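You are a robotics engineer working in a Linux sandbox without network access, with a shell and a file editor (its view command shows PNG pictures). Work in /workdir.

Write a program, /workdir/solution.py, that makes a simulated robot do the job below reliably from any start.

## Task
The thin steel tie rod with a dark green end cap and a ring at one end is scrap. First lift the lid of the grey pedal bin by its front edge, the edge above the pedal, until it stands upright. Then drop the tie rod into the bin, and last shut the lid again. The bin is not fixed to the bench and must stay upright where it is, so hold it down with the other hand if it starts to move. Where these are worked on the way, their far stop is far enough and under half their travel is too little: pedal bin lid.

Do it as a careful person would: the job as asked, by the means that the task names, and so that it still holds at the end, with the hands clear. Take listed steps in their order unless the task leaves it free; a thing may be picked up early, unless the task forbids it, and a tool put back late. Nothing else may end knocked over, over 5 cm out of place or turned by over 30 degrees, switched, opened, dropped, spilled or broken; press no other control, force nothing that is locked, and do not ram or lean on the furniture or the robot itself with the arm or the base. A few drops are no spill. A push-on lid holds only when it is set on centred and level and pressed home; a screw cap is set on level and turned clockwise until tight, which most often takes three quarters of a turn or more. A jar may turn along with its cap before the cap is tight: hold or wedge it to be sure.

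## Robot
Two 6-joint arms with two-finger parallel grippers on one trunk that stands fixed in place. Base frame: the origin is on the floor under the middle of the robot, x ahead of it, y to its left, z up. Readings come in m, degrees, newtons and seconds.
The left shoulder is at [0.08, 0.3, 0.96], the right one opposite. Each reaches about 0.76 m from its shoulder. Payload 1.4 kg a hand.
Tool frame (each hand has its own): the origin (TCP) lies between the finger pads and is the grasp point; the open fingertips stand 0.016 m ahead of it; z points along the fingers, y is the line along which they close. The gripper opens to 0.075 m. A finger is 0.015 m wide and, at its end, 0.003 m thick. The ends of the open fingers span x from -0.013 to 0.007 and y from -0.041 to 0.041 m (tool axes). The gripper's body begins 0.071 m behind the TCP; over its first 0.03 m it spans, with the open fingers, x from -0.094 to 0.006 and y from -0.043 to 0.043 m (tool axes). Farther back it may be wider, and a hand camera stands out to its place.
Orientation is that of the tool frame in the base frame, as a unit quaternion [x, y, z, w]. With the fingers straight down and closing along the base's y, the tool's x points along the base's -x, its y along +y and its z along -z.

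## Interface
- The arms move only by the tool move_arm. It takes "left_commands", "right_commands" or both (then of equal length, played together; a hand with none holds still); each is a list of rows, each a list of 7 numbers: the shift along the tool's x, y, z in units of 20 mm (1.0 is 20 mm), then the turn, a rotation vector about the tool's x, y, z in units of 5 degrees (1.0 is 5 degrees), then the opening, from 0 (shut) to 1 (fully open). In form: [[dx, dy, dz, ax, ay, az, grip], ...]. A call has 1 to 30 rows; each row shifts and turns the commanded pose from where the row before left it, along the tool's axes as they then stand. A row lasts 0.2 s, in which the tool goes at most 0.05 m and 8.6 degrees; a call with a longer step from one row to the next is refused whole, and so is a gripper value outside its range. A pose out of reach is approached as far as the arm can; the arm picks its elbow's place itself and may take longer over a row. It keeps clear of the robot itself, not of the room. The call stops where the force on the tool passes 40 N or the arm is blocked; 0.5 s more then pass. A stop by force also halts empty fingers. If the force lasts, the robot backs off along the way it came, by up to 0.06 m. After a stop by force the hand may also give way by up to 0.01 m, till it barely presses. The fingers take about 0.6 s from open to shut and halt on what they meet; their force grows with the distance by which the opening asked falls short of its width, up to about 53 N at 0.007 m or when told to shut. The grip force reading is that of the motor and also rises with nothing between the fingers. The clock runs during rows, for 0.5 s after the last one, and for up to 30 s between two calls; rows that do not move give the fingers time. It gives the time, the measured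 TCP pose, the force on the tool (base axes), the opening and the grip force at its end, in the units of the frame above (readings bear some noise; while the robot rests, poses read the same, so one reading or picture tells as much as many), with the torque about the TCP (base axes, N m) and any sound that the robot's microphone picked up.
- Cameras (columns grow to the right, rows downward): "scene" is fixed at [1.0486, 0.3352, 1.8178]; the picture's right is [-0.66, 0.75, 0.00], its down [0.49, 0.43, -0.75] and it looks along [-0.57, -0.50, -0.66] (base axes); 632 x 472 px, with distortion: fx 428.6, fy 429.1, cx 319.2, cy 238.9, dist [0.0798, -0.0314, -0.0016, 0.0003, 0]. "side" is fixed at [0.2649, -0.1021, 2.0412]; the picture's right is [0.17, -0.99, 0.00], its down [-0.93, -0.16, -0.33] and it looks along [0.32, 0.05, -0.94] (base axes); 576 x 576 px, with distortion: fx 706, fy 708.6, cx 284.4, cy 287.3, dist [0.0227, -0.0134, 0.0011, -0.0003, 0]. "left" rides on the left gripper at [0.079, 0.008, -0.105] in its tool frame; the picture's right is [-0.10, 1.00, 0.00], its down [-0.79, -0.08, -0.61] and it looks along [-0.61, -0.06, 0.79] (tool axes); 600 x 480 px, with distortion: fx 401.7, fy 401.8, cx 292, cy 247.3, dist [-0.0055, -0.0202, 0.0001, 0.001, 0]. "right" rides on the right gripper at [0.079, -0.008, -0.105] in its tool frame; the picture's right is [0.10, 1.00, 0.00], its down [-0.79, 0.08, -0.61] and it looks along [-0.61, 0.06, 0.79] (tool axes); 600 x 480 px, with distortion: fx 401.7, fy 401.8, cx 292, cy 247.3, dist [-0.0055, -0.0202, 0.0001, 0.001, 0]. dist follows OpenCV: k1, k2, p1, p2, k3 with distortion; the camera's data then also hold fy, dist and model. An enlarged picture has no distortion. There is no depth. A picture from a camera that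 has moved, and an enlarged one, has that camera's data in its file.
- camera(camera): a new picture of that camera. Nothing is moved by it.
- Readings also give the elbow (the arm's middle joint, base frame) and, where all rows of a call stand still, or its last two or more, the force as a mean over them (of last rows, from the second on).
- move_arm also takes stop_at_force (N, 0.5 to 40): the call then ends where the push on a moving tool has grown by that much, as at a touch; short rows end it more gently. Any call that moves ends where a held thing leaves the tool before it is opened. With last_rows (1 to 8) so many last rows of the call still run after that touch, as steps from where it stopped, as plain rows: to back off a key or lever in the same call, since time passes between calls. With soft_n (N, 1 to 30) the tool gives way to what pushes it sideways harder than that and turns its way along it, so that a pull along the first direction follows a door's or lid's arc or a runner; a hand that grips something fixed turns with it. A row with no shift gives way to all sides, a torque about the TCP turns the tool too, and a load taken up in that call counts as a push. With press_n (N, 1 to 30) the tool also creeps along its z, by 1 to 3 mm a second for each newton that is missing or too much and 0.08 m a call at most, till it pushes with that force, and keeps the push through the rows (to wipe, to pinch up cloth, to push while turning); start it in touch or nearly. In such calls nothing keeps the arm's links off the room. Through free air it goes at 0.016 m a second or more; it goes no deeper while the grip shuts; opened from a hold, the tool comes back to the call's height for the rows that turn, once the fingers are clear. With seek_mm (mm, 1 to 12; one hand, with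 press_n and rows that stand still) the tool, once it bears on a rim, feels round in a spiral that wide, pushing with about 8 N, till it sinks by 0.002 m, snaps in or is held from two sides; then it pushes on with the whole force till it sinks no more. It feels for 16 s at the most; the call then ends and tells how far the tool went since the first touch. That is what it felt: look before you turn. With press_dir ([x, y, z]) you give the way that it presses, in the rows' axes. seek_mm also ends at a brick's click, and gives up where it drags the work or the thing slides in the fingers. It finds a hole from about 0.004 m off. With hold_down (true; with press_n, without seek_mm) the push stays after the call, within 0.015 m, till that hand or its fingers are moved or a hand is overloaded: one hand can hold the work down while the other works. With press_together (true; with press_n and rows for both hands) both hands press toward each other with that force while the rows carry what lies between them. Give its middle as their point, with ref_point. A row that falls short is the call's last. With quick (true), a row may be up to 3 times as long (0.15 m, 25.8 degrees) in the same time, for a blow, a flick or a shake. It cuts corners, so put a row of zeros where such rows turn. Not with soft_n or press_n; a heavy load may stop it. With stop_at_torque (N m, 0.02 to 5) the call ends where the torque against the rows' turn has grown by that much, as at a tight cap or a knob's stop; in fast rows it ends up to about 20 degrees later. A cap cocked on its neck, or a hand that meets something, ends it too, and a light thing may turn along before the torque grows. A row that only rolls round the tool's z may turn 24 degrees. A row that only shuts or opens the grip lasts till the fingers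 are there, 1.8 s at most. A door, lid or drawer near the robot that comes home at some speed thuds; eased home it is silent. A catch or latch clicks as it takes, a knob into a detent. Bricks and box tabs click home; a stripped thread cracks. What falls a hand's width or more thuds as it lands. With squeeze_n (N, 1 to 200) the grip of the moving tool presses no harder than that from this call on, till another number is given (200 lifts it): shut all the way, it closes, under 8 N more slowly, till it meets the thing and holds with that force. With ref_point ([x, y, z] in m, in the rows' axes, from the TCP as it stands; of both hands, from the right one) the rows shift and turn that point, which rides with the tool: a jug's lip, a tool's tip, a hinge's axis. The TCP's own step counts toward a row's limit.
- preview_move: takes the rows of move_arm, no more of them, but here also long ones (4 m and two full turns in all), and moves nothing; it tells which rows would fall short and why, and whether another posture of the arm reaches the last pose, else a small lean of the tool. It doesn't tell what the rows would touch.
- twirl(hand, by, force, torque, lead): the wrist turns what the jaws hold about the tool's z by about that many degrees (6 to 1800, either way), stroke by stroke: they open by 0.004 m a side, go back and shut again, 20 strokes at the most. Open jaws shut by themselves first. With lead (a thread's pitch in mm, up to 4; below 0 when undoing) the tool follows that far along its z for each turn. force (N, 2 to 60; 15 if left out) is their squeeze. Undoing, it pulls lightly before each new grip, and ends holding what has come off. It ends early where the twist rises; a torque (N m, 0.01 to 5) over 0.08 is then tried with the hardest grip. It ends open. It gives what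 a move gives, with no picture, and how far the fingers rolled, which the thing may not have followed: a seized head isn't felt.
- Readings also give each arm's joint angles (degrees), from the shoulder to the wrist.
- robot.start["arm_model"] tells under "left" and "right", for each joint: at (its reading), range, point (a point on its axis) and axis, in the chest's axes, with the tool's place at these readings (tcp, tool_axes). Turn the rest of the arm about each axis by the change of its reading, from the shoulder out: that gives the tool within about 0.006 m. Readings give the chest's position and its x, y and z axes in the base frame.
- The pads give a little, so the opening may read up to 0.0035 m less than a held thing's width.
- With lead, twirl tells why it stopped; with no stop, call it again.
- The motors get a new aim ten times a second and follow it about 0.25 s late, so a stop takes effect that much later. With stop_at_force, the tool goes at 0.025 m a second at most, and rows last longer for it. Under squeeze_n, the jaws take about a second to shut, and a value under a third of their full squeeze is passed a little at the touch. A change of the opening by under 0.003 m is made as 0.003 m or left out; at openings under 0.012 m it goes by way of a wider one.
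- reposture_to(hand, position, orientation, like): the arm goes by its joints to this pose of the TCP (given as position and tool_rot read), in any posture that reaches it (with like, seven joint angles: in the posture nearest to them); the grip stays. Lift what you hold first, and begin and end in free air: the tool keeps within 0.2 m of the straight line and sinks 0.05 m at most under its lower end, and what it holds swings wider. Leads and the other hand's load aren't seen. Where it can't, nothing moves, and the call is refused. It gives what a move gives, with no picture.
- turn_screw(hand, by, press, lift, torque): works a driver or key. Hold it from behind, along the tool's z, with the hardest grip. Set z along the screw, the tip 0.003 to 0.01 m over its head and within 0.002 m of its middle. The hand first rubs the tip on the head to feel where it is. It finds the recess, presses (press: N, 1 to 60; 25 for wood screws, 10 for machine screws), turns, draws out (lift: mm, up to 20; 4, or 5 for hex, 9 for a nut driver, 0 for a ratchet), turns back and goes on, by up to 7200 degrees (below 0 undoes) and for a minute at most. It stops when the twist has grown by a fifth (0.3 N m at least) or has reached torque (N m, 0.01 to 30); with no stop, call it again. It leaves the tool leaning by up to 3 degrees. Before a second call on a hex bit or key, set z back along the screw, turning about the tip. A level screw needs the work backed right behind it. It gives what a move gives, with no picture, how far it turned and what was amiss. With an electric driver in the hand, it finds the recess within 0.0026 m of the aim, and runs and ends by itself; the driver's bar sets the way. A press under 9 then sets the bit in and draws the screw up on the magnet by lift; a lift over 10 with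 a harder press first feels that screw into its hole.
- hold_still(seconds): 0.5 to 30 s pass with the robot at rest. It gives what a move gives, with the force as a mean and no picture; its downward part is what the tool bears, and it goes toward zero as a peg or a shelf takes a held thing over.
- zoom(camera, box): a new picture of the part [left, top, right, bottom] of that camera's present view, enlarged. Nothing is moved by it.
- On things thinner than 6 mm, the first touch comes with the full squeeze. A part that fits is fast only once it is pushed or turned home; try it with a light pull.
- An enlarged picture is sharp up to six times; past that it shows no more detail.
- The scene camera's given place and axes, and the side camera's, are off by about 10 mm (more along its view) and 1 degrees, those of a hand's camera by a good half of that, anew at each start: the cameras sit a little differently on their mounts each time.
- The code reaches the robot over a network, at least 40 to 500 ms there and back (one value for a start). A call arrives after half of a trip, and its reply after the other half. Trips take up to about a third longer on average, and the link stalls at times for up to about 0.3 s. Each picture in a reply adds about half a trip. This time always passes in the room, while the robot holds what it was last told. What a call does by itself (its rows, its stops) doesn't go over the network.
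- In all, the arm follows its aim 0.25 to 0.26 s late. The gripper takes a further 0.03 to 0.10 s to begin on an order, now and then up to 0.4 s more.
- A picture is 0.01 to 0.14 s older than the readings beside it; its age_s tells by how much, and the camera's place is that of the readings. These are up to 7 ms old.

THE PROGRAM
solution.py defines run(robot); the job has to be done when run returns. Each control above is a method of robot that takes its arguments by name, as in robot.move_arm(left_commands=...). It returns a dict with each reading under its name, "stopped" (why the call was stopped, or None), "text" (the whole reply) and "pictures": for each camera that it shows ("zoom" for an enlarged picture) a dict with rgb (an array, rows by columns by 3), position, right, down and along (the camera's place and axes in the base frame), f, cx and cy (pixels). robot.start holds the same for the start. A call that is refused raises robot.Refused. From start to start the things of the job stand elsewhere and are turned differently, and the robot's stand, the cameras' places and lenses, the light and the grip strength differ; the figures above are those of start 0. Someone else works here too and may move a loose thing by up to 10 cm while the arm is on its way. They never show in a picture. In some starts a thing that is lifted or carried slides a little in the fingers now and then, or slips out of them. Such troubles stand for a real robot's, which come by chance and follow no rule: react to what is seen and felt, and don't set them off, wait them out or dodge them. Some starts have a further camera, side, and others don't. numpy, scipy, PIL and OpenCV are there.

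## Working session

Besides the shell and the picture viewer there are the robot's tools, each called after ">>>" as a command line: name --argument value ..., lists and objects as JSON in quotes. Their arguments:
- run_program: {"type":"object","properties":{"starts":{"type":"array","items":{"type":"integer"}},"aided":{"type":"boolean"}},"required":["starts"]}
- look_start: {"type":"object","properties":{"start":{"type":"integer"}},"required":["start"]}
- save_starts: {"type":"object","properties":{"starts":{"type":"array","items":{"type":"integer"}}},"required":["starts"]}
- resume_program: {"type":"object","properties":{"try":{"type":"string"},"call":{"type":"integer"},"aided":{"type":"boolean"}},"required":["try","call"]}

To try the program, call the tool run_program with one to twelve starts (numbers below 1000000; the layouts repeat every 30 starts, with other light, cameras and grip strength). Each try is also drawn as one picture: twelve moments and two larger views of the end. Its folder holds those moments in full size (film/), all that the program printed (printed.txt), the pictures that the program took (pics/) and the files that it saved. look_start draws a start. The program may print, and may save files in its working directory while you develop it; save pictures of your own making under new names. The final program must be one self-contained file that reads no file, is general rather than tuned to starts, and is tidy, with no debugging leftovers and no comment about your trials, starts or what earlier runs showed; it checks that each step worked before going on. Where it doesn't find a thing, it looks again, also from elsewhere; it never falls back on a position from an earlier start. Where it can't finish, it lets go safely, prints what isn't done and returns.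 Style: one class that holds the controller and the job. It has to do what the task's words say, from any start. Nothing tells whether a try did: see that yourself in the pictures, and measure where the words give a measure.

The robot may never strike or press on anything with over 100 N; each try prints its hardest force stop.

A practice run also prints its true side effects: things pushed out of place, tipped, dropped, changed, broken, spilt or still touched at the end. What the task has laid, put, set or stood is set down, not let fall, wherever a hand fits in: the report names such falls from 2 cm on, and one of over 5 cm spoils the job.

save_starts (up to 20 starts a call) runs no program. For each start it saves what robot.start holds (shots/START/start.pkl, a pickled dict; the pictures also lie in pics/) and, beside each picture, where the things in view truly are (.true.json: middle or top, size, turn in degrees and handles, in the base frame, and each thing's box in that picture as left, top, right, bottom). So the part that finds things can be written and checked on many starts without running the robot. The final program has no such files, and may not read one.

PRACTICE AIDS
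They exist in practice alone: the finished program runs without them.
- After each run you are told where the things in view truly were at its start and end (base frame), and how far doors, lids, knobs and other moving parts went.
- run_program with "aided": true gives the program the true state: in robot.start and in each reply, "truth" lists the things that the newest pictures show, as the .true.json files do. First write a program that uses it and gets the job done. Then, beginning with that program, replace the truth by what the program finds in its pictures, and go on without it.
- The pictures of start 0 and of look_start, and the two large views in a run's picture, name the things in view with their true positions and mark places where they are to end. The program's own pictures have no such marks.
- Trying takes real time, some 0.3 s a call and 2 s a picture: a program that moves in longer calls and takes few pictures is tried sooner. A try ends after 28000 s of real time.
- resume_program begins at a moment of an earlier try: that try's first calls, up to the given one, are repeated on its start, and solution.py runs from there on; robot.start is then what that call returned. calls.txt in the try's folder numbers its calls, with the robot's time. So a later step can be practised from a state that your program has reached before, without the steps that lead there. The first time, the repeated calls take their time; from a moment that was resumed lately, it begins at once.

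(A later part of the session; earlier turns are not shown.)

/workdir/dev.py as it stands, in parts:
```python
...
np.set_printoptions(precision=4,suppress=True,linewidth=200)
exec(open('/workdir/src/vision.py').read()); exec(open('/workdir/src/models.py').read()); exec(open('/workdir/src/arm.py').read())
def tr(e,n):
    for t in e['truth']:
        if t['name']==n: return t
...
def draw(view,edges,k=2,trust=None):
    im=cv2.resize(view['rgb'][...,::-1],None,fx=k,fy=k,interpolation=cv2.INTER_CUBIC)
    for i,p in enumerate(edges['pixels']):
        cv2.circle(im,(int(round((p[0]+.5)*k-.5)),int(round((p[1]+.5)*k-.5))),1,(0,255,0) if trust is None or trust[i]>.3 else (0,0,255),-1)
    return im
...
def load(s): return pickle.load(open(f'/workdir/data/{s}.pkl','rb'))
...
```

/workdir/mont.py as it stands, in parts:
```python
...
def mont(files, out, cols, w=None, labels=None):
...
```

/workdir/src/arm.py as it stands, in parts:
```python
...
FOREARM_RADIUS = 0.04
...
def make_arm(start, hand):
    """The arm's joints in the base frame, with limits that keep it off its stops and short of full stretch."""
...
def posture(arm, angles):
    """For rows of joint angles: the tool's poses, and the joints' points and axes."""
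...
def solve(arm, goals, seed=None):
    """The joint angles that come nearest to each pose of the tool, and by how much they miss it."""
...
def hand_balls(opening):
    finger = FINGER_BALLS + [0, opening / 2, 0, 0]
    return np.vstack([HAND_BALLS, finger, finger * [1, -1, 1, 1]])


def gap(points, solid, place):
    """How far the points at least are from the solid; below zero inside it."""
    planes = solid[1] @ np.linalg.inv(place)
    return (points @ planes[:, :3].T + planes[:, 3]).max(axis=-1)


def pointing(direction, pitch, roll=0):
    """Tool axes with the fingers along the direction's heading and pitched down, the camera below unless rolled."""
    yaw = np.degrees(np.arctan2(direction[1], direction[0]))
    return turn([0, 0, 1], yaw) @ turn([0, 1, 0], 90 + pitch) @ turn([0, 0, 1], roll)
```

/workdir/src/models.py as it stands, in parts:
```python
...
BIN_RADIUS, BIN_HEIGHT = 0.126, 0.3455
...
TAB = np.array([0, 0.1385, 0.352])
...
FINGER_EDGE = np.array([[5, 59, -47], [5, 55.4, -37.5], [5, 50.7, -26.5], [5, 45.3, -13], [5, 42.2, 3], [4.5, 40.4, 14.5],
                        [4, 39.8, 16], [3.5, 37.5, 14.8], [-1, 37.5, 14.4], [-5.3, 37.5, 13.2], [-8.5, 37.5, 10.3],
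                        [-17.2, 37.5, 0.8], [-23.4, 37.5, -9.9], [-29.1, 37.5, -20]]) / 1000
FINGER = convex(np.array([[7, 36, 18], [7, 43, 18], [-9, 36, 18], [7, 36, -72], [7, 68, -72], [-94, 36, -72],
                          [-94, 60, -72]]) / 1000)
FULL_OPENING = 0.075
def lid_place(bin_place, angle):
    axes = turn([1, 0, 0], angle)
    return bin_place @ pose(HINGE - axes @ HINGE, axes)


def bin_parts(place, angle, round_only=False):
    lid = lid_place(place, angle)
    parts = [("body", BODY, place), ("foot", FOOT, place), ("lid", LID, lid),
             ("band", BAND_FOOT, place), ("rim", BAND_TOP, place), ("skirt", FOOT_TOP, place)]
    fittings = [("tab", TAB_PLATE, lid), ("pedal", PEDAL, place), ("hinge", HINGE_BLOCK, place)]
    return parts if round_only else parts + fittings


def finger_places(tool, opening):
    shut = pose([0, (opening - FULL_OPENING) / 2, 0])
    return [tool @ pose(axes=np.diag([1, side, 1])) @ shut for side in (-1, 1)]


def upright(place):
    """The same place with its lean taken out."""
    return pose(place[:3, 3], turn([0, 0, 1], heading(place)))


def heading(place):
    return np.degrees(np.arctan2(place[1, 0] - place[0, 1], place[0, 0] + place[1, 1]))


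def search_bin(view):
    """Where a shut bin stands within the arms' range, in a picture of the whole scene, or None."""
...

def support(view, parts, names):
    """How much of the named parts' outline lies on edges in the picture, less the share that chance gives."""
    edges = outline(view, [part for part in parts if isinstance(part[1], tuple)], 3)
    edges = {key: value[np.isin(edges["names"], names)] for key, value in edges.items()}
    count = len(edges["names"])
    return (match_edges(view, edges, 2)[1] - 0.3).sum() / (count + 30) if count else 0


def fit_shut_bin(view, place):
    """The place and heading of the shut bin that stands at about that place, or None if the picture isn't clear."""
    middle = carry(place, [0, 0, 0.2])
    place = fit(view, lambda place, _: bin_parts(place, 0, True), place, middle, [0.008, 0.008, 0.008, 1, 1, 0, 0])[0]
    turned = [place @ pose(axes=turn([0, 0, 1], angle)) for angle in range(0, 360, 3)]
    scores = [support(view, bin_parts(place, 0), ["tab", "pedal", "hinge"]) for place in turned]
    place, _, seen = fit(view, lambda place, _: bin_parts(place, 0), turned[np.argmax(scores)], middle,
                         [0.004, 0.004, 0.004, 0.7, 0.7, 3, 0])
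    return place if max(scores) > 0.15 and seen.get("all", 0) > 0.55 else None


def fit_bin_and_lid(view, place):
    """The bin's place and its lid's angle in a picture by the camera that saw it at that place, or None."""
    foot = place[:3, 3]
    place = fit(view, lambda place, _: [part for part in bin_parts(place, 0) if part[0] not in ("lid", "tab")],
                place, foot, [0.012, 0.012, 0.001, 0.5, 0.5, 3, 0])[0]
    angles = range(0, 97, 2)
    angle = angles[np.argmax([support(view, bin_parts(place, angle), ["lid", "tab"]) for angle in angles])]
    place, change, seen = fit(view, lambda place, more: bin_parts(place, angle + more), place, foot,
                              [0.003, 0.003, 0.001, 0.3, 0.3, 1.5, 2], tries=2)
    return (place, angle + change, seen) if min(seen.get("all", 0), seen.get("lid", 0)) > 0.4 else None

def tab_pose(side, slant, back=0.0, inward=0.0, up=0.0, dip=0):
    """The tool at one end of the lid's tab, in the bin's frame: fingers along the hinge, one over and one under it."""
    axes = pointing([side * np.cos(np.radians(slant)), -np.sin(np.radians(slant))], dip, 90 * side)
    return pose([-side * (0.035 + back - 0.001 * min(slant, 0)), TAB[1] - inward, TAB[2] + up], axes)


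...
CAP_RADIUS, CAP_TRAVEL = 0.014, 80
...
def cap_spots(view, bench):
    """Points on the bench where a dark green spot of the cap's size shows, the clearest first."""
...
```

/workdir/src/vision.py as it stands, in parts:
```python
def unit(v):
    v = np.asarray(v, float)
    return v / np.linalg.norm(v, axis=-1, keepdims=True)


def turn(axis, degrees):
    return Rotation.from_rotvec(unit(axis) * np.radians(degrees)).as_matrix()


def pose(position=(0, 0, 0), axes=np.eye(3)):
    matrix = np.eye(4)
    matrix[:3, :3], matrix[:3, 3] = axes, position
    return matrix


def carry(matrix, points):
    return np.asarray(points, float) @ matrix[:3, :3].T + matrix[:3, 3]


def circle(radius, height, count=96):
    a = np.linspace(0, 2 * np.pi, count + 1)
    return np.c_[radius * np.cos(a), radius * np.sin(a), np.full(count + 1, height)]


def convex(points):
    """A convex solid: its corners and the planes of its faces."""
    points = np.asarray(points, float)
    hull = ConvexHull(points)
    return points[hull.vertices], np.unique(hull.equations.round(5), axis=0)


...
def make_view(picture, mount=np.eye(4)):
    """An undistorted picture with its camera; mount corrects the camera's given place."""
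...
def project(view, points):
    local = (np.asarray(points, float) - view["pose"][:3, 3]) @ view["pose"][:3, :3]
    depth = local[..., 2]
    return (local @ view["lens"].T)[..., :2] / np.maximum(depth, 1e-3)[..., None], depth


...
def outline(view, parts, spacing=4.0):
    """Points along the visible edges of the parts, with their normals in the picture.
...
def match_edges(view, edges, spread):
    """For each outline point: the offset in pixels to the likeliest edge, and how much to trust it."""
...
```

```bash
cd /workdir && sed -i 's/dip, 90 \* side)/dip, -90 * side)/' src/models.py && cat > t21.py <<'E'
from dev import *
ims=[]
for s,c,k in((2,'scene','up_'),(3,'side','shut_'),(3,'side','up_'),(14,'side','half_'),(17,'side','half_'),(1,'scene','up_')):
    D=load(s); S=pickle.load(open(f'shots/{s}/start.pkl','rb'))
    p=search_bin(make_view(S['pictures'][c])); p=fit_shut_bin(make_view(D['shut_'+c]['pic']),p)
    v=make_view(D[k+c]['pic']); true=tr(D[k+c],'pedal bin lid')['now']
    e=outline(v,bin_parts(p,true)); ims.append(draw(v,e,1,match_edges(v,e,1.5)[1]))
    print(s,c,k,np.round([support(v,bin_parts(p,a),['lid','tab']) for a in range(0,97,4)],2))
mont(ims,'pics/m1.png',3)
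E
python3 t21.py
```

```text
2 scene up_ [ 0.07  0.07  0.07  0.08  0.07  0.03  0.05  0.03  0.05  0.05  0.02  0.02 -0.01  0.01  0.05  0.04  0.05  0.02 -0.03  0.03  0.01 -0.03 -0.04  0.15  0.02]
3 side shut_ [ 0.4   0.15  0.04 -0.03 -0.05 -0.06 -0.1  -0.1  -0.09 -0.1  -0.1  -0.14 -0.16 -0.15 -0.15 -0.15 -0.14 -0.13 -0.15 -0.15 -0.06 -0.16 -0.17 -0.18 -0.18]
3 side up_ [ 0.16  0.12  0.12  0.16  0.14  0.14  0.05  0.03  0.03  0.06  0.01 -0.02 -0.03 -0.04 -0.05 -0.05 -0.03 -0.06 -0.09 -0.04  0.09 -0.02  0.08 -0.04 -0.07]
14 side half_ [-0.   -0.   -0.03 -0.04 -0.08 -0.04 -0.02 -0.04 -0.01  0.06  0.44  0.1  -0.09 -0.12 -0.18 -0.18 -0.18 -0.2  -0.15 -0.17 -0.19 -0.2  -0.13 -0.16 -0.19]
17 side half_ [-0.01  0.05 -0.02 -0.06 -0.07 -0.06 -0.04 -0.06  0.02  0.09  0.41  0.11 -0.14 -0.18 -0.18 -0.18 -0.19 -0.17 -0.15 -0.13 -0.13 -0.1  -0.12 -0.17 -0.2 ]
1 scene up_ [ 0.   -0.08 -0.07 -0.05 -0.07 -0.07 -0.06 -0.1  -0.08 -0.06 -0.08 -0.08 -0.08 -0.13 -0.15 -0.17 -0.11 -0.07 -0.03 -0.02 -0.06 -0.07  0.    0.27  0.09]
```

View /workdir/pics/m1.png

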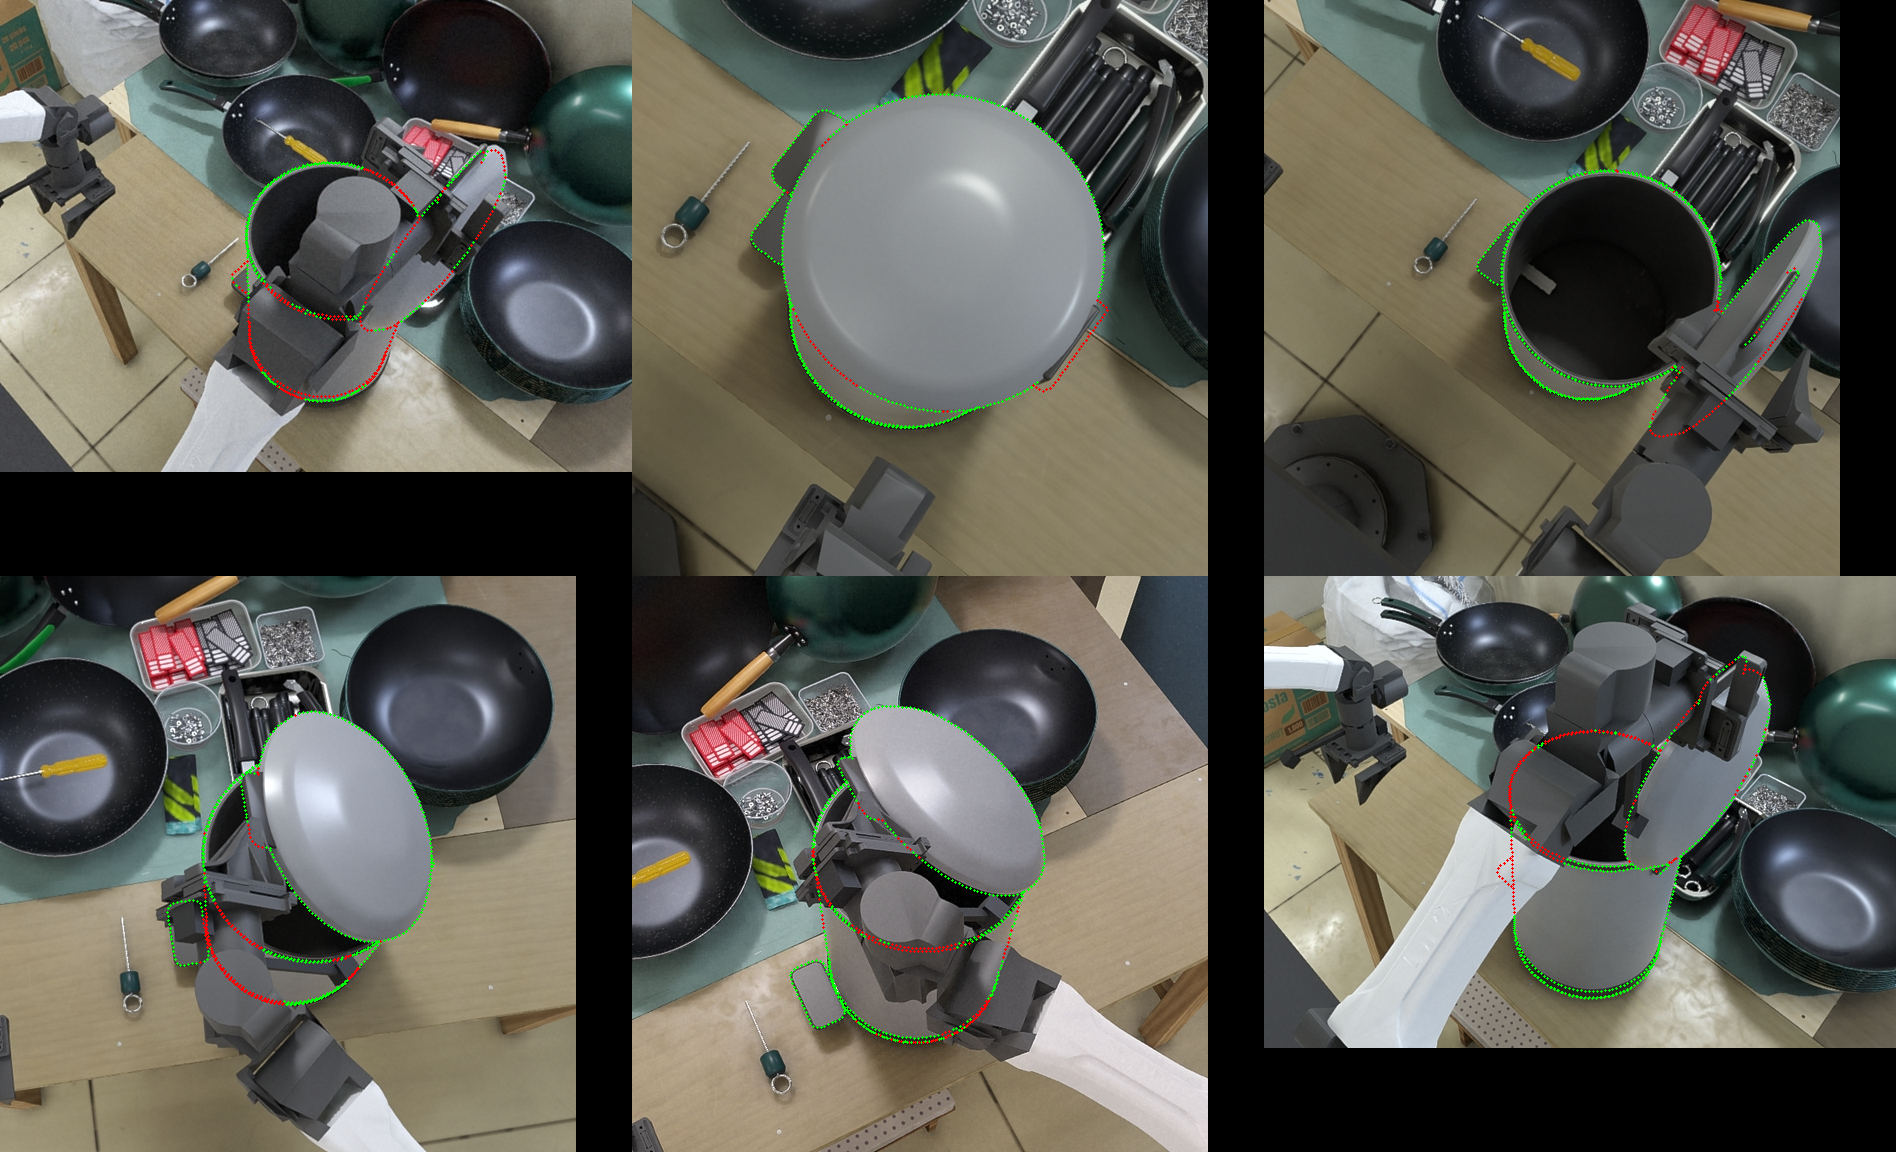

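```bash
cd /workdir && python3 - <<'E'
m=open('/workdir/src/models.py').read()
i=m.index('def support'); j=m.index('def tab_pose')
m=m[:i]+'''def support(view, parts, names):
    """For points on the outline of the named parts: how well each lies on an edge, less what chance gives."""
    edges = outline(view, parts, 3)
    edges = {key: value[np.isin(edges["names"], names)] for key, value in edges.items()}
    return match_edges(view, edges, 2)[1] - 0.3 if len(edges["names"]) else np.zeros(0)


def fit_shut_bin(view, place):
    """The place and heading of the shut bin that stands at about that place, or None if the picture isn't clear."""
    middle = carry(place, [0, 0, 0.2])
    place = fit(view, lambda place, _: bin_parts(place, 0, True), place, middle, [0.008, 0.008, 0.008, 1, 1, 0, 0])[0]
    turned = [place @ pose(axes=turn([0, 0, 1], angle)) for angle in range(0, 360, 3)]
    scores = [support(view, bin_parts(place, 0), ["tab", "pedal", "hinge"]) for place in turned]
    scores = [score.sum() / (len(score) + 30) for score in scores]
    place, _, seen = fit(view, lambda place, _: bin_parts(place, 0), turned[np.argmax(scores)], middle,
                         [0.004, 0.004, 0.004, 0.7, 0.7, 3, 0])
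    return place if max(scores) > 0.15 and seen.get("all", 0) > 0.55 else None


def fit_bin_and_lid(view, place, angles):
    """How well the bin shows near that place with its lid near one of the angles, its place, and the lid's angle."""
    angle = max(angles, key=lambda angle: support(view, bin_parts(place, angle), ["lid", "tab", "rim", "band"]).sum())
    place, change, seen = fit(view, lambda place, more: bin_parts(place, angle + more), place, place[:3, 3],
                              [0.01, 0.01, 0.001, 0.5, 0.5, 2, 2])
    return min(seen.get("all", 0), seen.get("lid", 0)), place, angle + change


'''+m[j:]
open('/workdir/src/models.py','w').write(m)
a=open('/workdir/src/arm.py').read()
a=a.replace('''def gap(''','''def cover(balls):
    """A convex solid round the balls."""
    ways = unit([way for way in product((-1, 0, 1), repeat=3) if any(way)])
    return convex((balls[:, None, :3] + balls[:, None, 3:] * ways).reshape(-1, 3))


def gap(''')
open('/workdir/src/arm.py','w').write(a)
E
cat > src/job.py <<'E'
UPRIGHT = 92
LID_STAGES = (45, 60, 76)
ROD_GRIP_AT, ROD_OPENING, TAB_OPENING = 0.04, 0.05, 0.04
TRIES = 4


class Job:
    """Drives both arms and does the job. A step that goes wrong raises RuntimeError and is tried again."""

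    def __init__(self, robot):
        self.robot, self.reading = robot, robot.start
        self.cameras = [name for name in robot.start["pictures"] if name not in HANDS]
        self.arms = {hand: make_arm(robot.start, hand) for hand in HANDS}
        self.aim = {hand: self.read_tool(hand) for hand in HANDS}
        self.home = dict(self.aim)
        self.opening = {hand: FULL_OPENING for hand in HANDS}
        self.errors = {hand: (np.eye(4), np.eye(4)) for hand in HANDS}
        self.mounts = {hand: self.fit_mount(hand, robot.start["pictures"][hand]) for hand in HANDS}
        self.bin, self.bin_seen_by, self.bin_slides = None, {}, False
        self.lid, self.lid_hand, self.tab_grip, self.steady_hand = 0.0, None, None, None
        self.rod, self.rod_hand, self.rod_grip, self.rod_left_over_bin = None, None, None, False

    # Readings

    def read_tool(self, hand):
        return pose(self.reading[hand + "_position"], Rotation.from_quat(self.reading[hand + "_tool_rot"]).as_matrix())

    def tool(self, hand):
        """Where the tool is, with the known error of its reading taken out."""
        shift, twist = self.errors[hand]
        return shift @ self.read_tool(hand) @ twist

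    def as_read(self, hand, poses):
        shift, twist = self.errors[hand]
        return np.linalg.inv(shift) @ np.asarray(poses) @ np.linalg.inv(twist)

    def anchor(self, hand, read, true):
        """Take it that the tool is at the true pose when it reads that pose."""
        self.errors[hand] = pose(true[:3, 3] - read[:3, 3]), pose(axes=read[:3, :3].T @ true[:3, :3])

    def angles(self, hand):
        return np.array(self.reading[hand + "_joint angles"])[self.arms[hand]["joints"]]

    def width(self, hand):
        return self.reading[hand + "_grip_width"]

    # Room to move

    def balls(self, hand, angles, opening=None):
        """For rows of joint angles: balls (x, y, z, radius) that cover the forearm, the hand and what it holds."""
        shift, twist = self.errors[hand]
        tools, joints, _ = posture(self.arms[hand], angles)
        held = hand_balls(self.opening[hand] if opening is None else opening)
        if hand == self.rod_hand:
            held = np.vstack([held, np.c_[carry(np.linalg.inv(self.rod_grip), ROD_BALLS[:, :3]), ROD_BALLS[:, 3]]])
        forearm = [joints[:, 2] + share * (joints[:, 3] - joints[:, 2]) for share in np.linspace(0, 1, 6)]
        forearm = np.stack(forearm + [joints[:, 4], joints[:, 5]], axis=1)
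        carried = ((tools @ twist)[:, :3] @ np.c_[held[:, :3], np.ones(len(held))].T).transpose(0, 2, 1)
        radii = np.r_[np.full(forearm.shape[1], FOREARM_RADIUS), held[:, 3]]
        return np.dstack([np.hstack([forearm, carried]) + shift[:3, 3], np.tile(radii, (len(angles), 1))])

    def clearance(self, hand, angles, opening=None):
        """For rows of joint angles: how far the arm stays from the bin and from the other arm."""
        balls = self.balls(hand, angles, opening)
        other = self.balls(other_hand(hand), self.angles(other_hand(hand))[None])[0]
        gaps = [(np.linalg.norm(balls[:, :, None, :3] - other[:, :3], axis=3) - other[:, 3]).min(axis=2)]
        if self.bin is not None:
            gaps += [gap(balls[..., :3], shape, place) for name, shape, place in bin_parts(self.bin, self.lid)
                     if name in ("body", "lid", "tab", "pedal")]
        return (np.min(gaps, axis=0) - balls[..., 3]).min(axis=1)

    def room(self, hand, poses, opening=None):
        """The clearance at each pose of the tool, or -1 where the arm doesn't reach."""
        angles, miss = solve(self.arms[hand], self.as_read(hand, poses))
        room = np.full(len(angles), -1.0)
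        if (miss < 0.001).any():
            room[miss < 0.001] = self.clearance(hand, angles[miss < 0.001], opening)
        return room

    # Motion

    def send(self, hand, aims, step=0.03, **options):
        """Command the hand through these poses, given as it reads them and drawn in to its reach."""
        angles, miss = solve(self.arms[hand], np.asarray(aims), self.angles(hand))
        if miss.max() > 0.03:
            raise RuntimeError(f"the {hand} hand can't reach that far")
        rows, last = [], self.aim[hand]
        for aim in np.where(miss[:, None, None] < 0.001, aims, posture(self.arms[hand], angles)[0]):
            shift = aim[:3, 3] - last[:3, 3]
            twist = Rotation.from_matrix(last[:3, :3].T @ aim[:3, :3]).as_rotvec(degrees=True)
            count = int(max(np.linalg.norm(shift) / step, np.linalg.norm(twist) / 6)) + 1
            for done in range(count):
                axes = last[:3, :3] @ Rotation.from_rotvec(twist * done / count, degrees=True).as_matrix()
                rows.append(np.r_[shift @ axes / count / 0.02, twist / count / 5, self.opening[hand] / FULL_OPENING].tolist())
            last = aim
        for first in range(0, len(rows), 30):
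            self.reading = self.robot.move_arm(**{hand + "_commands": rows[first:first + 30]}, **options)
            if self.reading["stopped"]:
                self.aim[hand] = self.read_tool(hand)
                raise RuntimeError(f"the {hand} hand was stopped: {self.reading['stopped']}")
        self.aim[hand] = last

    def set_opening(self, hand, opening, **options):
        self.opening[hand] = opening
        self.send(hand, [self.aim[hand]], **options)

    def shift_to(self, hand, goal, step=0.01):
        """Go straight to a pose nearby, keeping the lead that the command has over the soft arm."""
        wanted = self.as_read(hand, goal)
        self.send(hand, [pose(wanted[:3, 3] - self.read_tool(hand)[:3, 3] + self.aim[hand][:3, 3], wanted[:3, :3])], step)

    def settle(self, hand, goal, step=0.01):
        for _ in range(3):
            self.shift_to(hand, goal, step)
            if np.linalg.norm(self.tool(hand)[:3, 3] - goal[:3, 3]) < 0.002:
                break

    def back_off(self, hand, distance):
        self.send(hand, [self.aim[hand] @ pose([0, 0, -distance])], 0.015)

    def travel(self, hand, goal):
        """Go to a pose by the shortest way of the joints that keeps clear of the bin, the bench and the other arm."""
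        arm, wanted = self.arms[hand], self.as_read(hand, goal)
        ends = np.vstack([solve(arm, self.aim[hand][None], self.angles(hand))[0], solve(arm, wanted[None])[0]])
        end_room, end_spots = self.clearance(hand, ends), posture(arm, ends)[0][:, :3, 3]
        scatter = np.random.default_rng(0).normal(size=(500, 6)) * np.linspace(0, 40, 500)[:, None]
        vias = np.clip(ends.mean(axis=0) + scatter, arm["low"], arm["high"])
        for via in sorted(vias, key=lambda via: np.linalg.norm(via - ends, axis=1).sum()):
            path = np.vstack([np.linspace(a, b, int(np.abs(b - a).max() / 4) + 2)[1:]
                              for a, b in ((ends[0], via), (via, ends[1]))])
            tools = posture(arm, path)[0]
            spots = tools[:, :3, 3]
            needed = (end_room - 0.008 + 0.25 * np.linalg.norm(spots[:, None] - end_spots, axis=2)).min(axis=1)
            stays_up = np.all(spots[:, [0, 2]] > end_spots.min(axis=0)[[0, 2]] - [0.06, 0.015])
            if stays_up and np.all(self.clearance(hand, path) > np.minimum(needed, 0.055)):
                self.send(hand, [*tools[:-1], wanted])
                return
        raise RuntimeError(f"the {hand} hand has no clear way")

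    def go_home(self, hand):
        """Bring the hand back to where it began, or nearer to the trunk if the bin has come close to that place."""
        homes = [pose([-back, 0, 0]) @ self.home[hand] for back in (0, 0.04, 0.08, 0.12)]
        self.errors[hand] = np.eye(4), np.eye(4)
        self.travel(hand, homes[np.argmax(np.minimum(self.room(hand, homes), 0.05))])

    # Pictures

    def fit_mount(self, hand, picture):
        """How well the fingers show in the hand's picture, and the correction of its camera's place that they give."""
        view, tool = make_view(picture), self.read_tool(hand)
        place, _, seen = fit(view, lambda place, _: [("finger", FINGER_EDGE, finger) for finger in
                                                     finger_places(place, self.width(hand))],
                             tool, view["pose"][:3, 3], [0.006, 0.006, 0.006, 0.6, 0.6, 0.6, 0])
        return seen.get("all", 0), np.linalg.inv(view["pose"]) @ tool @ np.linalg.inv(place) @ view["pose"]

    def hand_view(self, hand):
        picture = self.robot.camera(camera=hand)["pictures"][hand]
        if self.mounts[hand][0] < 0.8:
            self.mounts[hand] = max(self.mounts[hand], self.fit_mount(hand, picture), key=lambda mount: mount[0])
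        view = make_view(picture, self.mounts[hand][1])
        view["pose"] = self.tool(hand) @ np.linalg.inv(self.read_tool(hand)) @ view["pose"]
        view["masks"] = [(FINGER, place) for place in finger_places(self.tool(hand), self.width(hand))]
        return view

    def fixed_view(self, camera):
        return make_view(self.robot.camera(camera=camera)["pictures"][camera])

    def close_up(self, camera, spot, radius):
        """An enlarged view of the surroundings of a spot by a fixed camera, with the arms masked out."""
        whole = make_view(self.robot.start["pictures"][camera])
        middle, depth = project(whole, spot)
        size = np.array(whole["rgb"].shape[1::-1])
        half = min(radius * whole["lens"][0, 0] / depth, size.min() / 2)
        middle = np.clip(middle, half, size - half)
        box = np.r_[middle - half, middle + half].astype(int).tolist()
        view = make_view(self.robot.zoom(camera=camera, box=box)["pictures"]["zoom"])
        for hand in HANDS:
            balls = self.balls(hand, self.angles(hand)[None])[0]
            view["masks"] += [(cover(group), np.eye(4)) for group in (balls[:6], balls[5:8], balls[8:13])]
        return view

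    # The bin

    def find_bin(self):
        """Find the shut bin with the fixed cameras; failing that, draw the hands up and look with theirs as well."""
        for hands_up in (False, True):
            if hands_up:
                for hand in HANDS:
                    shoulder = self.arms[hand]["points"][1]
                    self.travel(hand, pose(shoulder + [0.17, 0, 0.08], pointing([1, -shoulder[1]], 50)))
            seen_by = {}
            for camera in self.cameras:
                place = search_bin(self.fixed_view(camera))
                if place is not None:
                    seen_by[camera] = fit_shut_bin(self.close_up(camera, carry(place, [0, 0, 0.2]), 0.26), place)
            seen_by = {camera: place for camera, place in seen_by.items() if place is not None}
            places = list(seen_by.values())
            for hand in HANDS if hands_up and not places else ():
                view = self.hand_view(hand)
                place = search_bin(view)
                places += [] if place is None else [fit_shut_bin(view, place)]
            places = [place for place in places if place is not None]
            if places:
                mean = np.mean([place @ pose([0, 0, 0.2]) for place in places], axis=0)
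                self.bin, self.bin_seen_by, self.lid = upright(mean) @ pose([0, 0, -0.2]), seen_by, 0.0
                return
        raise RuntimeError("the bin wasn't found")

    def measure_bin(self, angles):
        """The lid's angle, near one of these, and the bin's place by the fixed cameras; None if they don't show it."""
        fits = []
        for camera, before in self.bin_seen_by.items():
            view = self.close_up(camera, carry(lid_place(before, np.mean(angles) / 2), [0, 0, 0.3]), 0.36)
            trust, place, angle = fit_bin_and_lid(view, before, angles)
            fits.append((trust, angle, place, camera))
            if trust > 0.7:
                break
        trust, angle, place, camera = max(fits, key=lambda entry: entry[0], default=(0, 0, None, None))
        if trust < 0.55:
            return None
        return angle, self.bin @ np.linalg.inv(self.bin_seen_by[camera]) @ place

    def note_move(self, place):
        """Whether the bin has moved to that place; if so, it is taken to stand there from now on."""
        change = np.linalg.inv(self.bin) @ place
        if np.linalg.norm(carry(change, TAB) - TAB) < 0.012 and np.linalg.norm(change[:3, 3]) < 0.012:
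            return False
        self.bin_seen_by = {camera: before @ upright(change) for camera, before in self.bin_seen_by.items()}
        self.bin = upright(place)
        return True

    def survey_bin(self):
        """With no hand on the bin: find where it stands and how far its lid is open."""
        measured = self.measure_bin(range(0, 96, 2))
        if measured is not None:
            self.lid = max(measured[0], 0.0)
            self.note_move(measured[1])
        elif self.bin is None or self.lid < 5:
            self.find_bin()

    def sight_tab(self, hand, shift, tilt):
        """Correct the hand's pose by where its camera shows the bin, to within about that shift and tilt."""
        tab = carry(lid_place(self.bin, self.lid), TAB)
        place, _, seen = fit(self.hand_view(hand), lambda place, _: bin_parts(place, self.lid), self.bin, tab,
                             [shift] * 3 + [tilt] * 3 + [0], tries=8)
        if min(seen.get(name, 0) for name in ("all", "lid", "tab")) < 0.45:
            raise RuntimeError("the lid's front edge isn't where it was expected")
        self.anchor(hand, self.read_tool(hand), self.bin @ np.linalg.inv(place) @ self.tool(hand))

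    # The lid

    def plan_tab_grip(self, hands):
        """The hand, the end of the tab and the slant of the fingers with which the lid's whole way is within reach."""
        options = []
        for hand, side, slant in product(hands, (1, -1), (8, 4, 0, -3)):
            arc = [lid_place(self.bin, angle) @ tab_pose(side, slant) for angle in np.linspace(0, UPRIGHT, 10)]
            options.append((solve(self.arms[hand], self.as_read(hand, arc))[1].max(), hand, side, slant))
        miss, *choice = min(options, key=lambda option: max(option[0], 0.001))
        if miss > 0.015:
            raise RuntimeError("no hand can take the lid all the way")
        return choice

    def take_tab(self):
        """Come up to the lid's front edge in looks that get closer, and pinch its tab."""
        hand, side, _ = self.plan_tab_grip(HANDS)
        self.set_opening(hand, FULL_OPENING)
        lookouts = [lid_place(self.bin, self.lid) @ tab_pose(side, slant, back, 0.06, 0.07, 10)
                    for back, slant in product((0.16, 0.13, 0.1), (20, 10, 0))]
        self.travel(hand, lookouts[np.argmax(np.minimum(self.room(hand, lookouts), 0.05))])
        self.sight_tab(hand, 0.02, 2.5)

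        shift, twist = self.errors[hand]
        self.bin, self.errors[hand] = np.linalg.inv(shift) @ self.bin, (np.eye(4), twist)
        lid = lid_place(self.bin, self.lid)
        self.travel(hand, lid @ tab_pose(side, 8, 0.07, 0, 0.04, 8))
        self.sight_tab(hand, 0.007, 1.5)
        self.tab_grip = tab_pose(side, self.plan_tab_grip([hand])[2])
        self.settle(hand, lid @ self.tab_grip @ pose([0, 0, -0.04]))
        self.sight_tab(hand, 0.004, 1.2)

        self.lid_hand, self.opening[hand] = hand, TAB_OPENING
        self.settle(hand, lid @ self.tab_grip @ pose([0, 0, -0.025]))
        self.settle(hand, lid @ self.tab_grip)
        self.set_opening(hand, 0, squeeze_n=15)
        self.anchor(hand, self.aim[hand], lid @ self.tab_grip)
        self.check_tab()

    def check_tab(self):
        if not 0.002 < self.width(self.lid_hand) < 0.009:
            raise RuntimeError("the lid's tab isn't between the fingers")

    def release_tab(self):
        hand, self.lid_hand = self.lid_hand, None
        if hand:
            self.set_opening(hand, TAB_OPENING)
            self.back_off(hand, 0.06)

    def swing_lid(self, goal):
        """Lead the lid round its hinge to that angle, gently at the end, and give the angle that it truly has."""
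        hand = self.lid_hand
        count = int(abs(goal - self.lid) / 2) + 3
        angles = goal + (self.lid - goal) * np.linspace(1, 0, count + 1)[1:] ** 1.3
        self.send(hand, self.as_read(hand, [lid_place(self.bin, angle) @ self.tab_grip for angle in angles]))
        self.lid = goal
        self.check_tab()
        measured = self.measure_bin(np.arange(-10, 7, 2) + goal)
        if measured is None:
            return goal
        if self.note_move(measured[1]):
            self.bin_slides, self.lid = True, measured[0]
            self.anchor(hand, self.aim[hand], lid_place(self.bin, self.lid) @ self.tab_grip)
        return measured[0]

    def move_lid(self, goal):
        """Swing the lid in stages; once the bin has moved, the other hand holds it down while the rim is free."""
        if self.lid_hand is None:
            self.take_tab()
        low, high = sorted((self.lid, goal))
        stages = sorted((stage for stage in LID_STAGES if low + 3 < stage < high - 3), reverse=goal < self.lid)
        for stage in stages + [goal]:
            if self.bin_slides and min(stage, self.lid) > LID_STAGES[0] - 8:
                self.hold_bin()
            else:
                self.release_bin()
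            angle = self.swing_lid(stage)
        if abs(goal - angle) > 3:
            angle = self.swing_lid(self.lid + np.clip(goal - angle, -5, 5))
        self.release_bin()
        return angle

    def hold_bin(self):
        """Lay the other hand's shut fingers across the rim and keep pressing down."""
        if self.steady_hand:
            return
        hand = other_hand(self.lid_hand)
        spots = carry(self.bin, circle(BIN_RADIUS - 0.02, BIN_HEIGHT + 0.045, 24))
        poses = [pose(spot, pointing(self.bin[:3, 3] - spot, pitch)) for pitch in (25, 40, 10) for spot in spots]
        room = self.room(hand, poses, 0)
        if room.max() < 0.01:
            raise RuntimeError("the bin slides, and the other hand has no room to hold it")
        above = poses[np.argmax(room + 0.2 * np.minimum(self.room(hand, pose([0, 0, 0.02]) @ poses, 0), 0.06))]
        self.opening[hand] = 0
        self.travel(hand, above)
        self.steady_hand = hand
        self.send(hand, [self.aim[hand]] * 15, press_n=8, press_dir=(-above[2, :3]).tolist(), hold_down=True)

    def release_bin(self):
        hand, self.steady_hand = self.steady_hand, None
        if hand:
            self.aim[hand] = self.read_tool(hand)
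            self.send(hand, [pose([0, 0, 0.05]) @ self.aim[hand]], 0.015)
            self.go_home(hand)

    # The rod

    def spot_rod(self):
        """The rod's place by the fixed cameras, or None."""
        for camera in self.cameras:
            bench = self.bin_seen_by.get(camera, self.bin)[2, 3]
            for spot in cap_spots(self.fixed_view(camera), bench)[:2]:
                view = self.close_up(camera, spot, 0.13)
                place = search_rod(view, bench, spot, 0.03)
                if place is not None:
                    return pose(self.bin[:3, 3] - self.bin_seen_by.get(camera, self.bin)[:3, 3]) @ place
        return None

    def look_over(self, hand, spot):
        """Hold the hand's camera over a spot on the bench; gives the place of the rod if it shows there."""
        way = spot - self.arms[hand]["points"][1]
        poses = [pose(spot, turn([0, 0, 1], yaw) @ pointing(way, pitch)) @ pose([0.05, aside, -0.17])
                 for aside, yaw, pitch in product((0, 0.05, -0.05), (0, 25, -25), (70, 60, 50, 40))]
        room = np.minimum(self.room(hand, poses, FULL_OPENING), 0.06)
        if room.max() < 0.03:
            return None
        self.opening[hand] = FULL_OPENING
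        self.travel(hand, poses[np.argmax(room)])
        return search_rod(self.hand_view(hand), self.bin[2, 3], spot, 0.25)

    def find_rod(self):
        """The hand that is to take the rod, and the rod's place by that hand's camera; None if it isn't found."""
        spotted = self.spot_rod()
        spots = [place[:3, 3] for place in (spotted, self.rod) if place is not None]
        spots += [carry(self.bin, turn([0, 0, 1], angle) @ [0, far, CAP_RADIUS])
                  for far, angle in ((0.26, 0), (0.26, 50), (0.26, -50), (0.46, 0), (0.26, 100), (0.26, -100), (0.26, 180))]
        hands = sorted(HANDS, key=lambda hand: hand == self.lid_hand)
        for hand in hands:
            if spotted is not None and self.plan_rod_grip(hand, spotted) is None and hand != hands[-1]:
                continue
            if hand == self.lid_hand:
                self.release_tab()
            for spot in spots:
                place = self.look_over(hand, spot)
                if place is not None and self.plan_rod_grip(hand, place) is not None:
                    return hand, place
                if place is not None:
                    spotted = place
                    break
            self.go_home(hand)
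        return None

    def plan_rod_grip(self, hand, rod):
        """The tool's pose, in the rod's frame, for a pinch on the bare shaft with the fingertips on the bench."""
        grips, costs = [], []
        for yaw, tilt, lean, more in product((0, 180), range(-10, 41, 10), range(-30, 31, 10), (0, 0.02, 0.04)):
            axes = turn([1, 0, 0], lean) @ turn([0, 0, 1], yaw) @ pointing([1, 0], 90 - tilt)
            tips = np.array([[-0.005, side * ROD_OPENING / 2, 0.016] for side in (-0.6, 0.6)]) @ axes.T
            depth = (CAP_RADIUS + 0.001 + tips[:, 2].min()) / -axes[2, 2]
            grips.append(pose([ROD_GRIP_AT + more, 0, 0] + depth * axes[:, 2], axes))
            costs.append(0.0001 * abs(tilt - 20) + 0.0005 * abs(lean) + 0.2 * more)
        room = np.min([self.room(hand, rod @ np.array(grips) @ pose([0, 0, -back]), ROD_OPENING) for back in (0, 0.06)], 0)
        best = np.argmax(np.minimum(room, 0.02) - costs)
        return grips[best] if room[best] > 0.002 else None

    def pick_rod(self, hand, rod):
        """Come down on the rod in looks that get closer, pinch its shaft and lift it."""
        grip = self.plan_rod_grip(hand, rod)
        self.opening[hand] = ROD_OPENING
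        self.travel(hand, rod @ grip @ pose([0, 0, -0.06]))
        for back in (0.022, 0):
            rod = search_rod(self.hand_view(hand), rod[2, 3] - CAP_RADIUS, rod[:3, 3], 0.025, heading(rod))
            if rod is None:
                raise RuntimeError("the rod isn't where it was")
            self.rod = rod
            if back:
                self.settle(hand, rod @ grip @ pose([0, 0, -back]))
        self.settle(hand, rod @ grip @ pose([0, 0, -0.012]))
        self.shift_to(hand, rod @ grip, 0.005)
        self.set_opening(hand, 0, squeeze_n=200)
        self.rod_hand, self.rod_grip = hand, grip
        self.send(hand, [pose([0, 0, 0.07]) @ self.aim[hand]], 0.012)
        self.check_rod()

    def check_rod(self):
        if self.width(self.rod_hand) < 0.0007:
            raise RuntimeError("the rod isn't between the fingers")

    def plan_drop(self, hand):
        """The pose at which the held rod hangs farthest inside the bin's mouth with the hand clear of the rim."""
        middle = carry(self.bin, [0, 0, BIN_HEIGHT])
        way = unit((middle - self.arms[hand]["points"][1]) * [1, 1, 0])
        poses = np.array([pose(middle - short * way + [0, 0, height], pointing(way, pitch, roll)) for short, height, pitch, roll
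                          in product(np.arange(-0.04, 0.06, 0.015), (0.1, 0.115, 0.13, 0.15), (0, 10, 20, 35), (0, 25, -25, 45, -45))])
        rod = np.array([carry(tool @ np.linalg.inv(self.rod_grip), ROD_BALLS[:, :3]) for tool in poses])
        inside = BIN_RADIUS - np.linalg.norm((rod - middle)[..., :2], axis=2).max(axis=1)
        room = self.room(hand, poses, ROD_OPENING)
        best = np.argmax(2 * np.minimum(room, 0.04) + inside - 0.05 * poses[:, 2, 3] - 0.005 * np.abs(poses[:, 2, 1]))
        if room[best] < 0.015 or inside[best] < 0.02:
            raise RuntimeError(f"the {hand} hand doesn't reach over the bin")
        return poses[best]

    def drop_rod(self):
        hand = self.rod_hand
        drop, here = self.plan_drop(hand), self.tool(hand)[:3, 3]
        raised = pose([*here[:2], drop[2, 3]], pointing(here - self.arms[hand]["points"][1], 10))
        if self.room(hand, [raised])[0] > 0.02:
            self.travel(hand, raised)
            self.check_rod()
        self.travel(hand, drop)
        self.shift_to(hand, drop)
        self.check_rod()
        self.set_opening(hand, ROD_OPENING)
        self.send(hand, [self.aim[hand]] * 3)
        self.set_opening(hand, 0)
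        if self.width(hand) > 0.0007:
            raise RuntimeError("the rod still hangs in the fingers")

    def release_rod(self):
        """Note that the rod has left the hand, and whether that was over the bin, and take the hand away."""
        hand, self.rod_hand = self.rod_hand, None
        if hand:
            self.rod_left_over_bin = np.linalg.norm((self.tool(hand) - self.bin)[:2, 3]) < BIN_RADIUS
            self.opening[hand] = FULL_OPENING
            self.go_home(hand)

    # The steps

    def open_lid(self):
        self.let_go_of_bin()
        self.survey_bin()
        if self.lid < UPRIGHT - 6 and self.move_lid(UPRIGHT) < UPRIGHT - 6:
            raise RuntimeError("the lid doesn't stand upright")

    def discard_rod(self):
        if self.rod_hand and self.width(self.rod_hand) < 0.0007:
            self.release_rod()
            if self.rod_left_over_bin and self.spot_rod() is None:
                return
        if self.rod_hand is None:
            found = self.find_rod()
            if found is None:
                raise RuntimeError("the rod wasn't found within reach")
            self.pick_rod(*found)
        self.drop_rod()
        self.release_rod()
        if self.spot_rod() is not None:
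            raise RuntimeError("the rod lies outside the bin")

    def shut_lid(self):
        pass

    def let_go_of_bin(self):
        self.release_bin()
        self.release_tab()
E
echo
```

```text
(no output)
```

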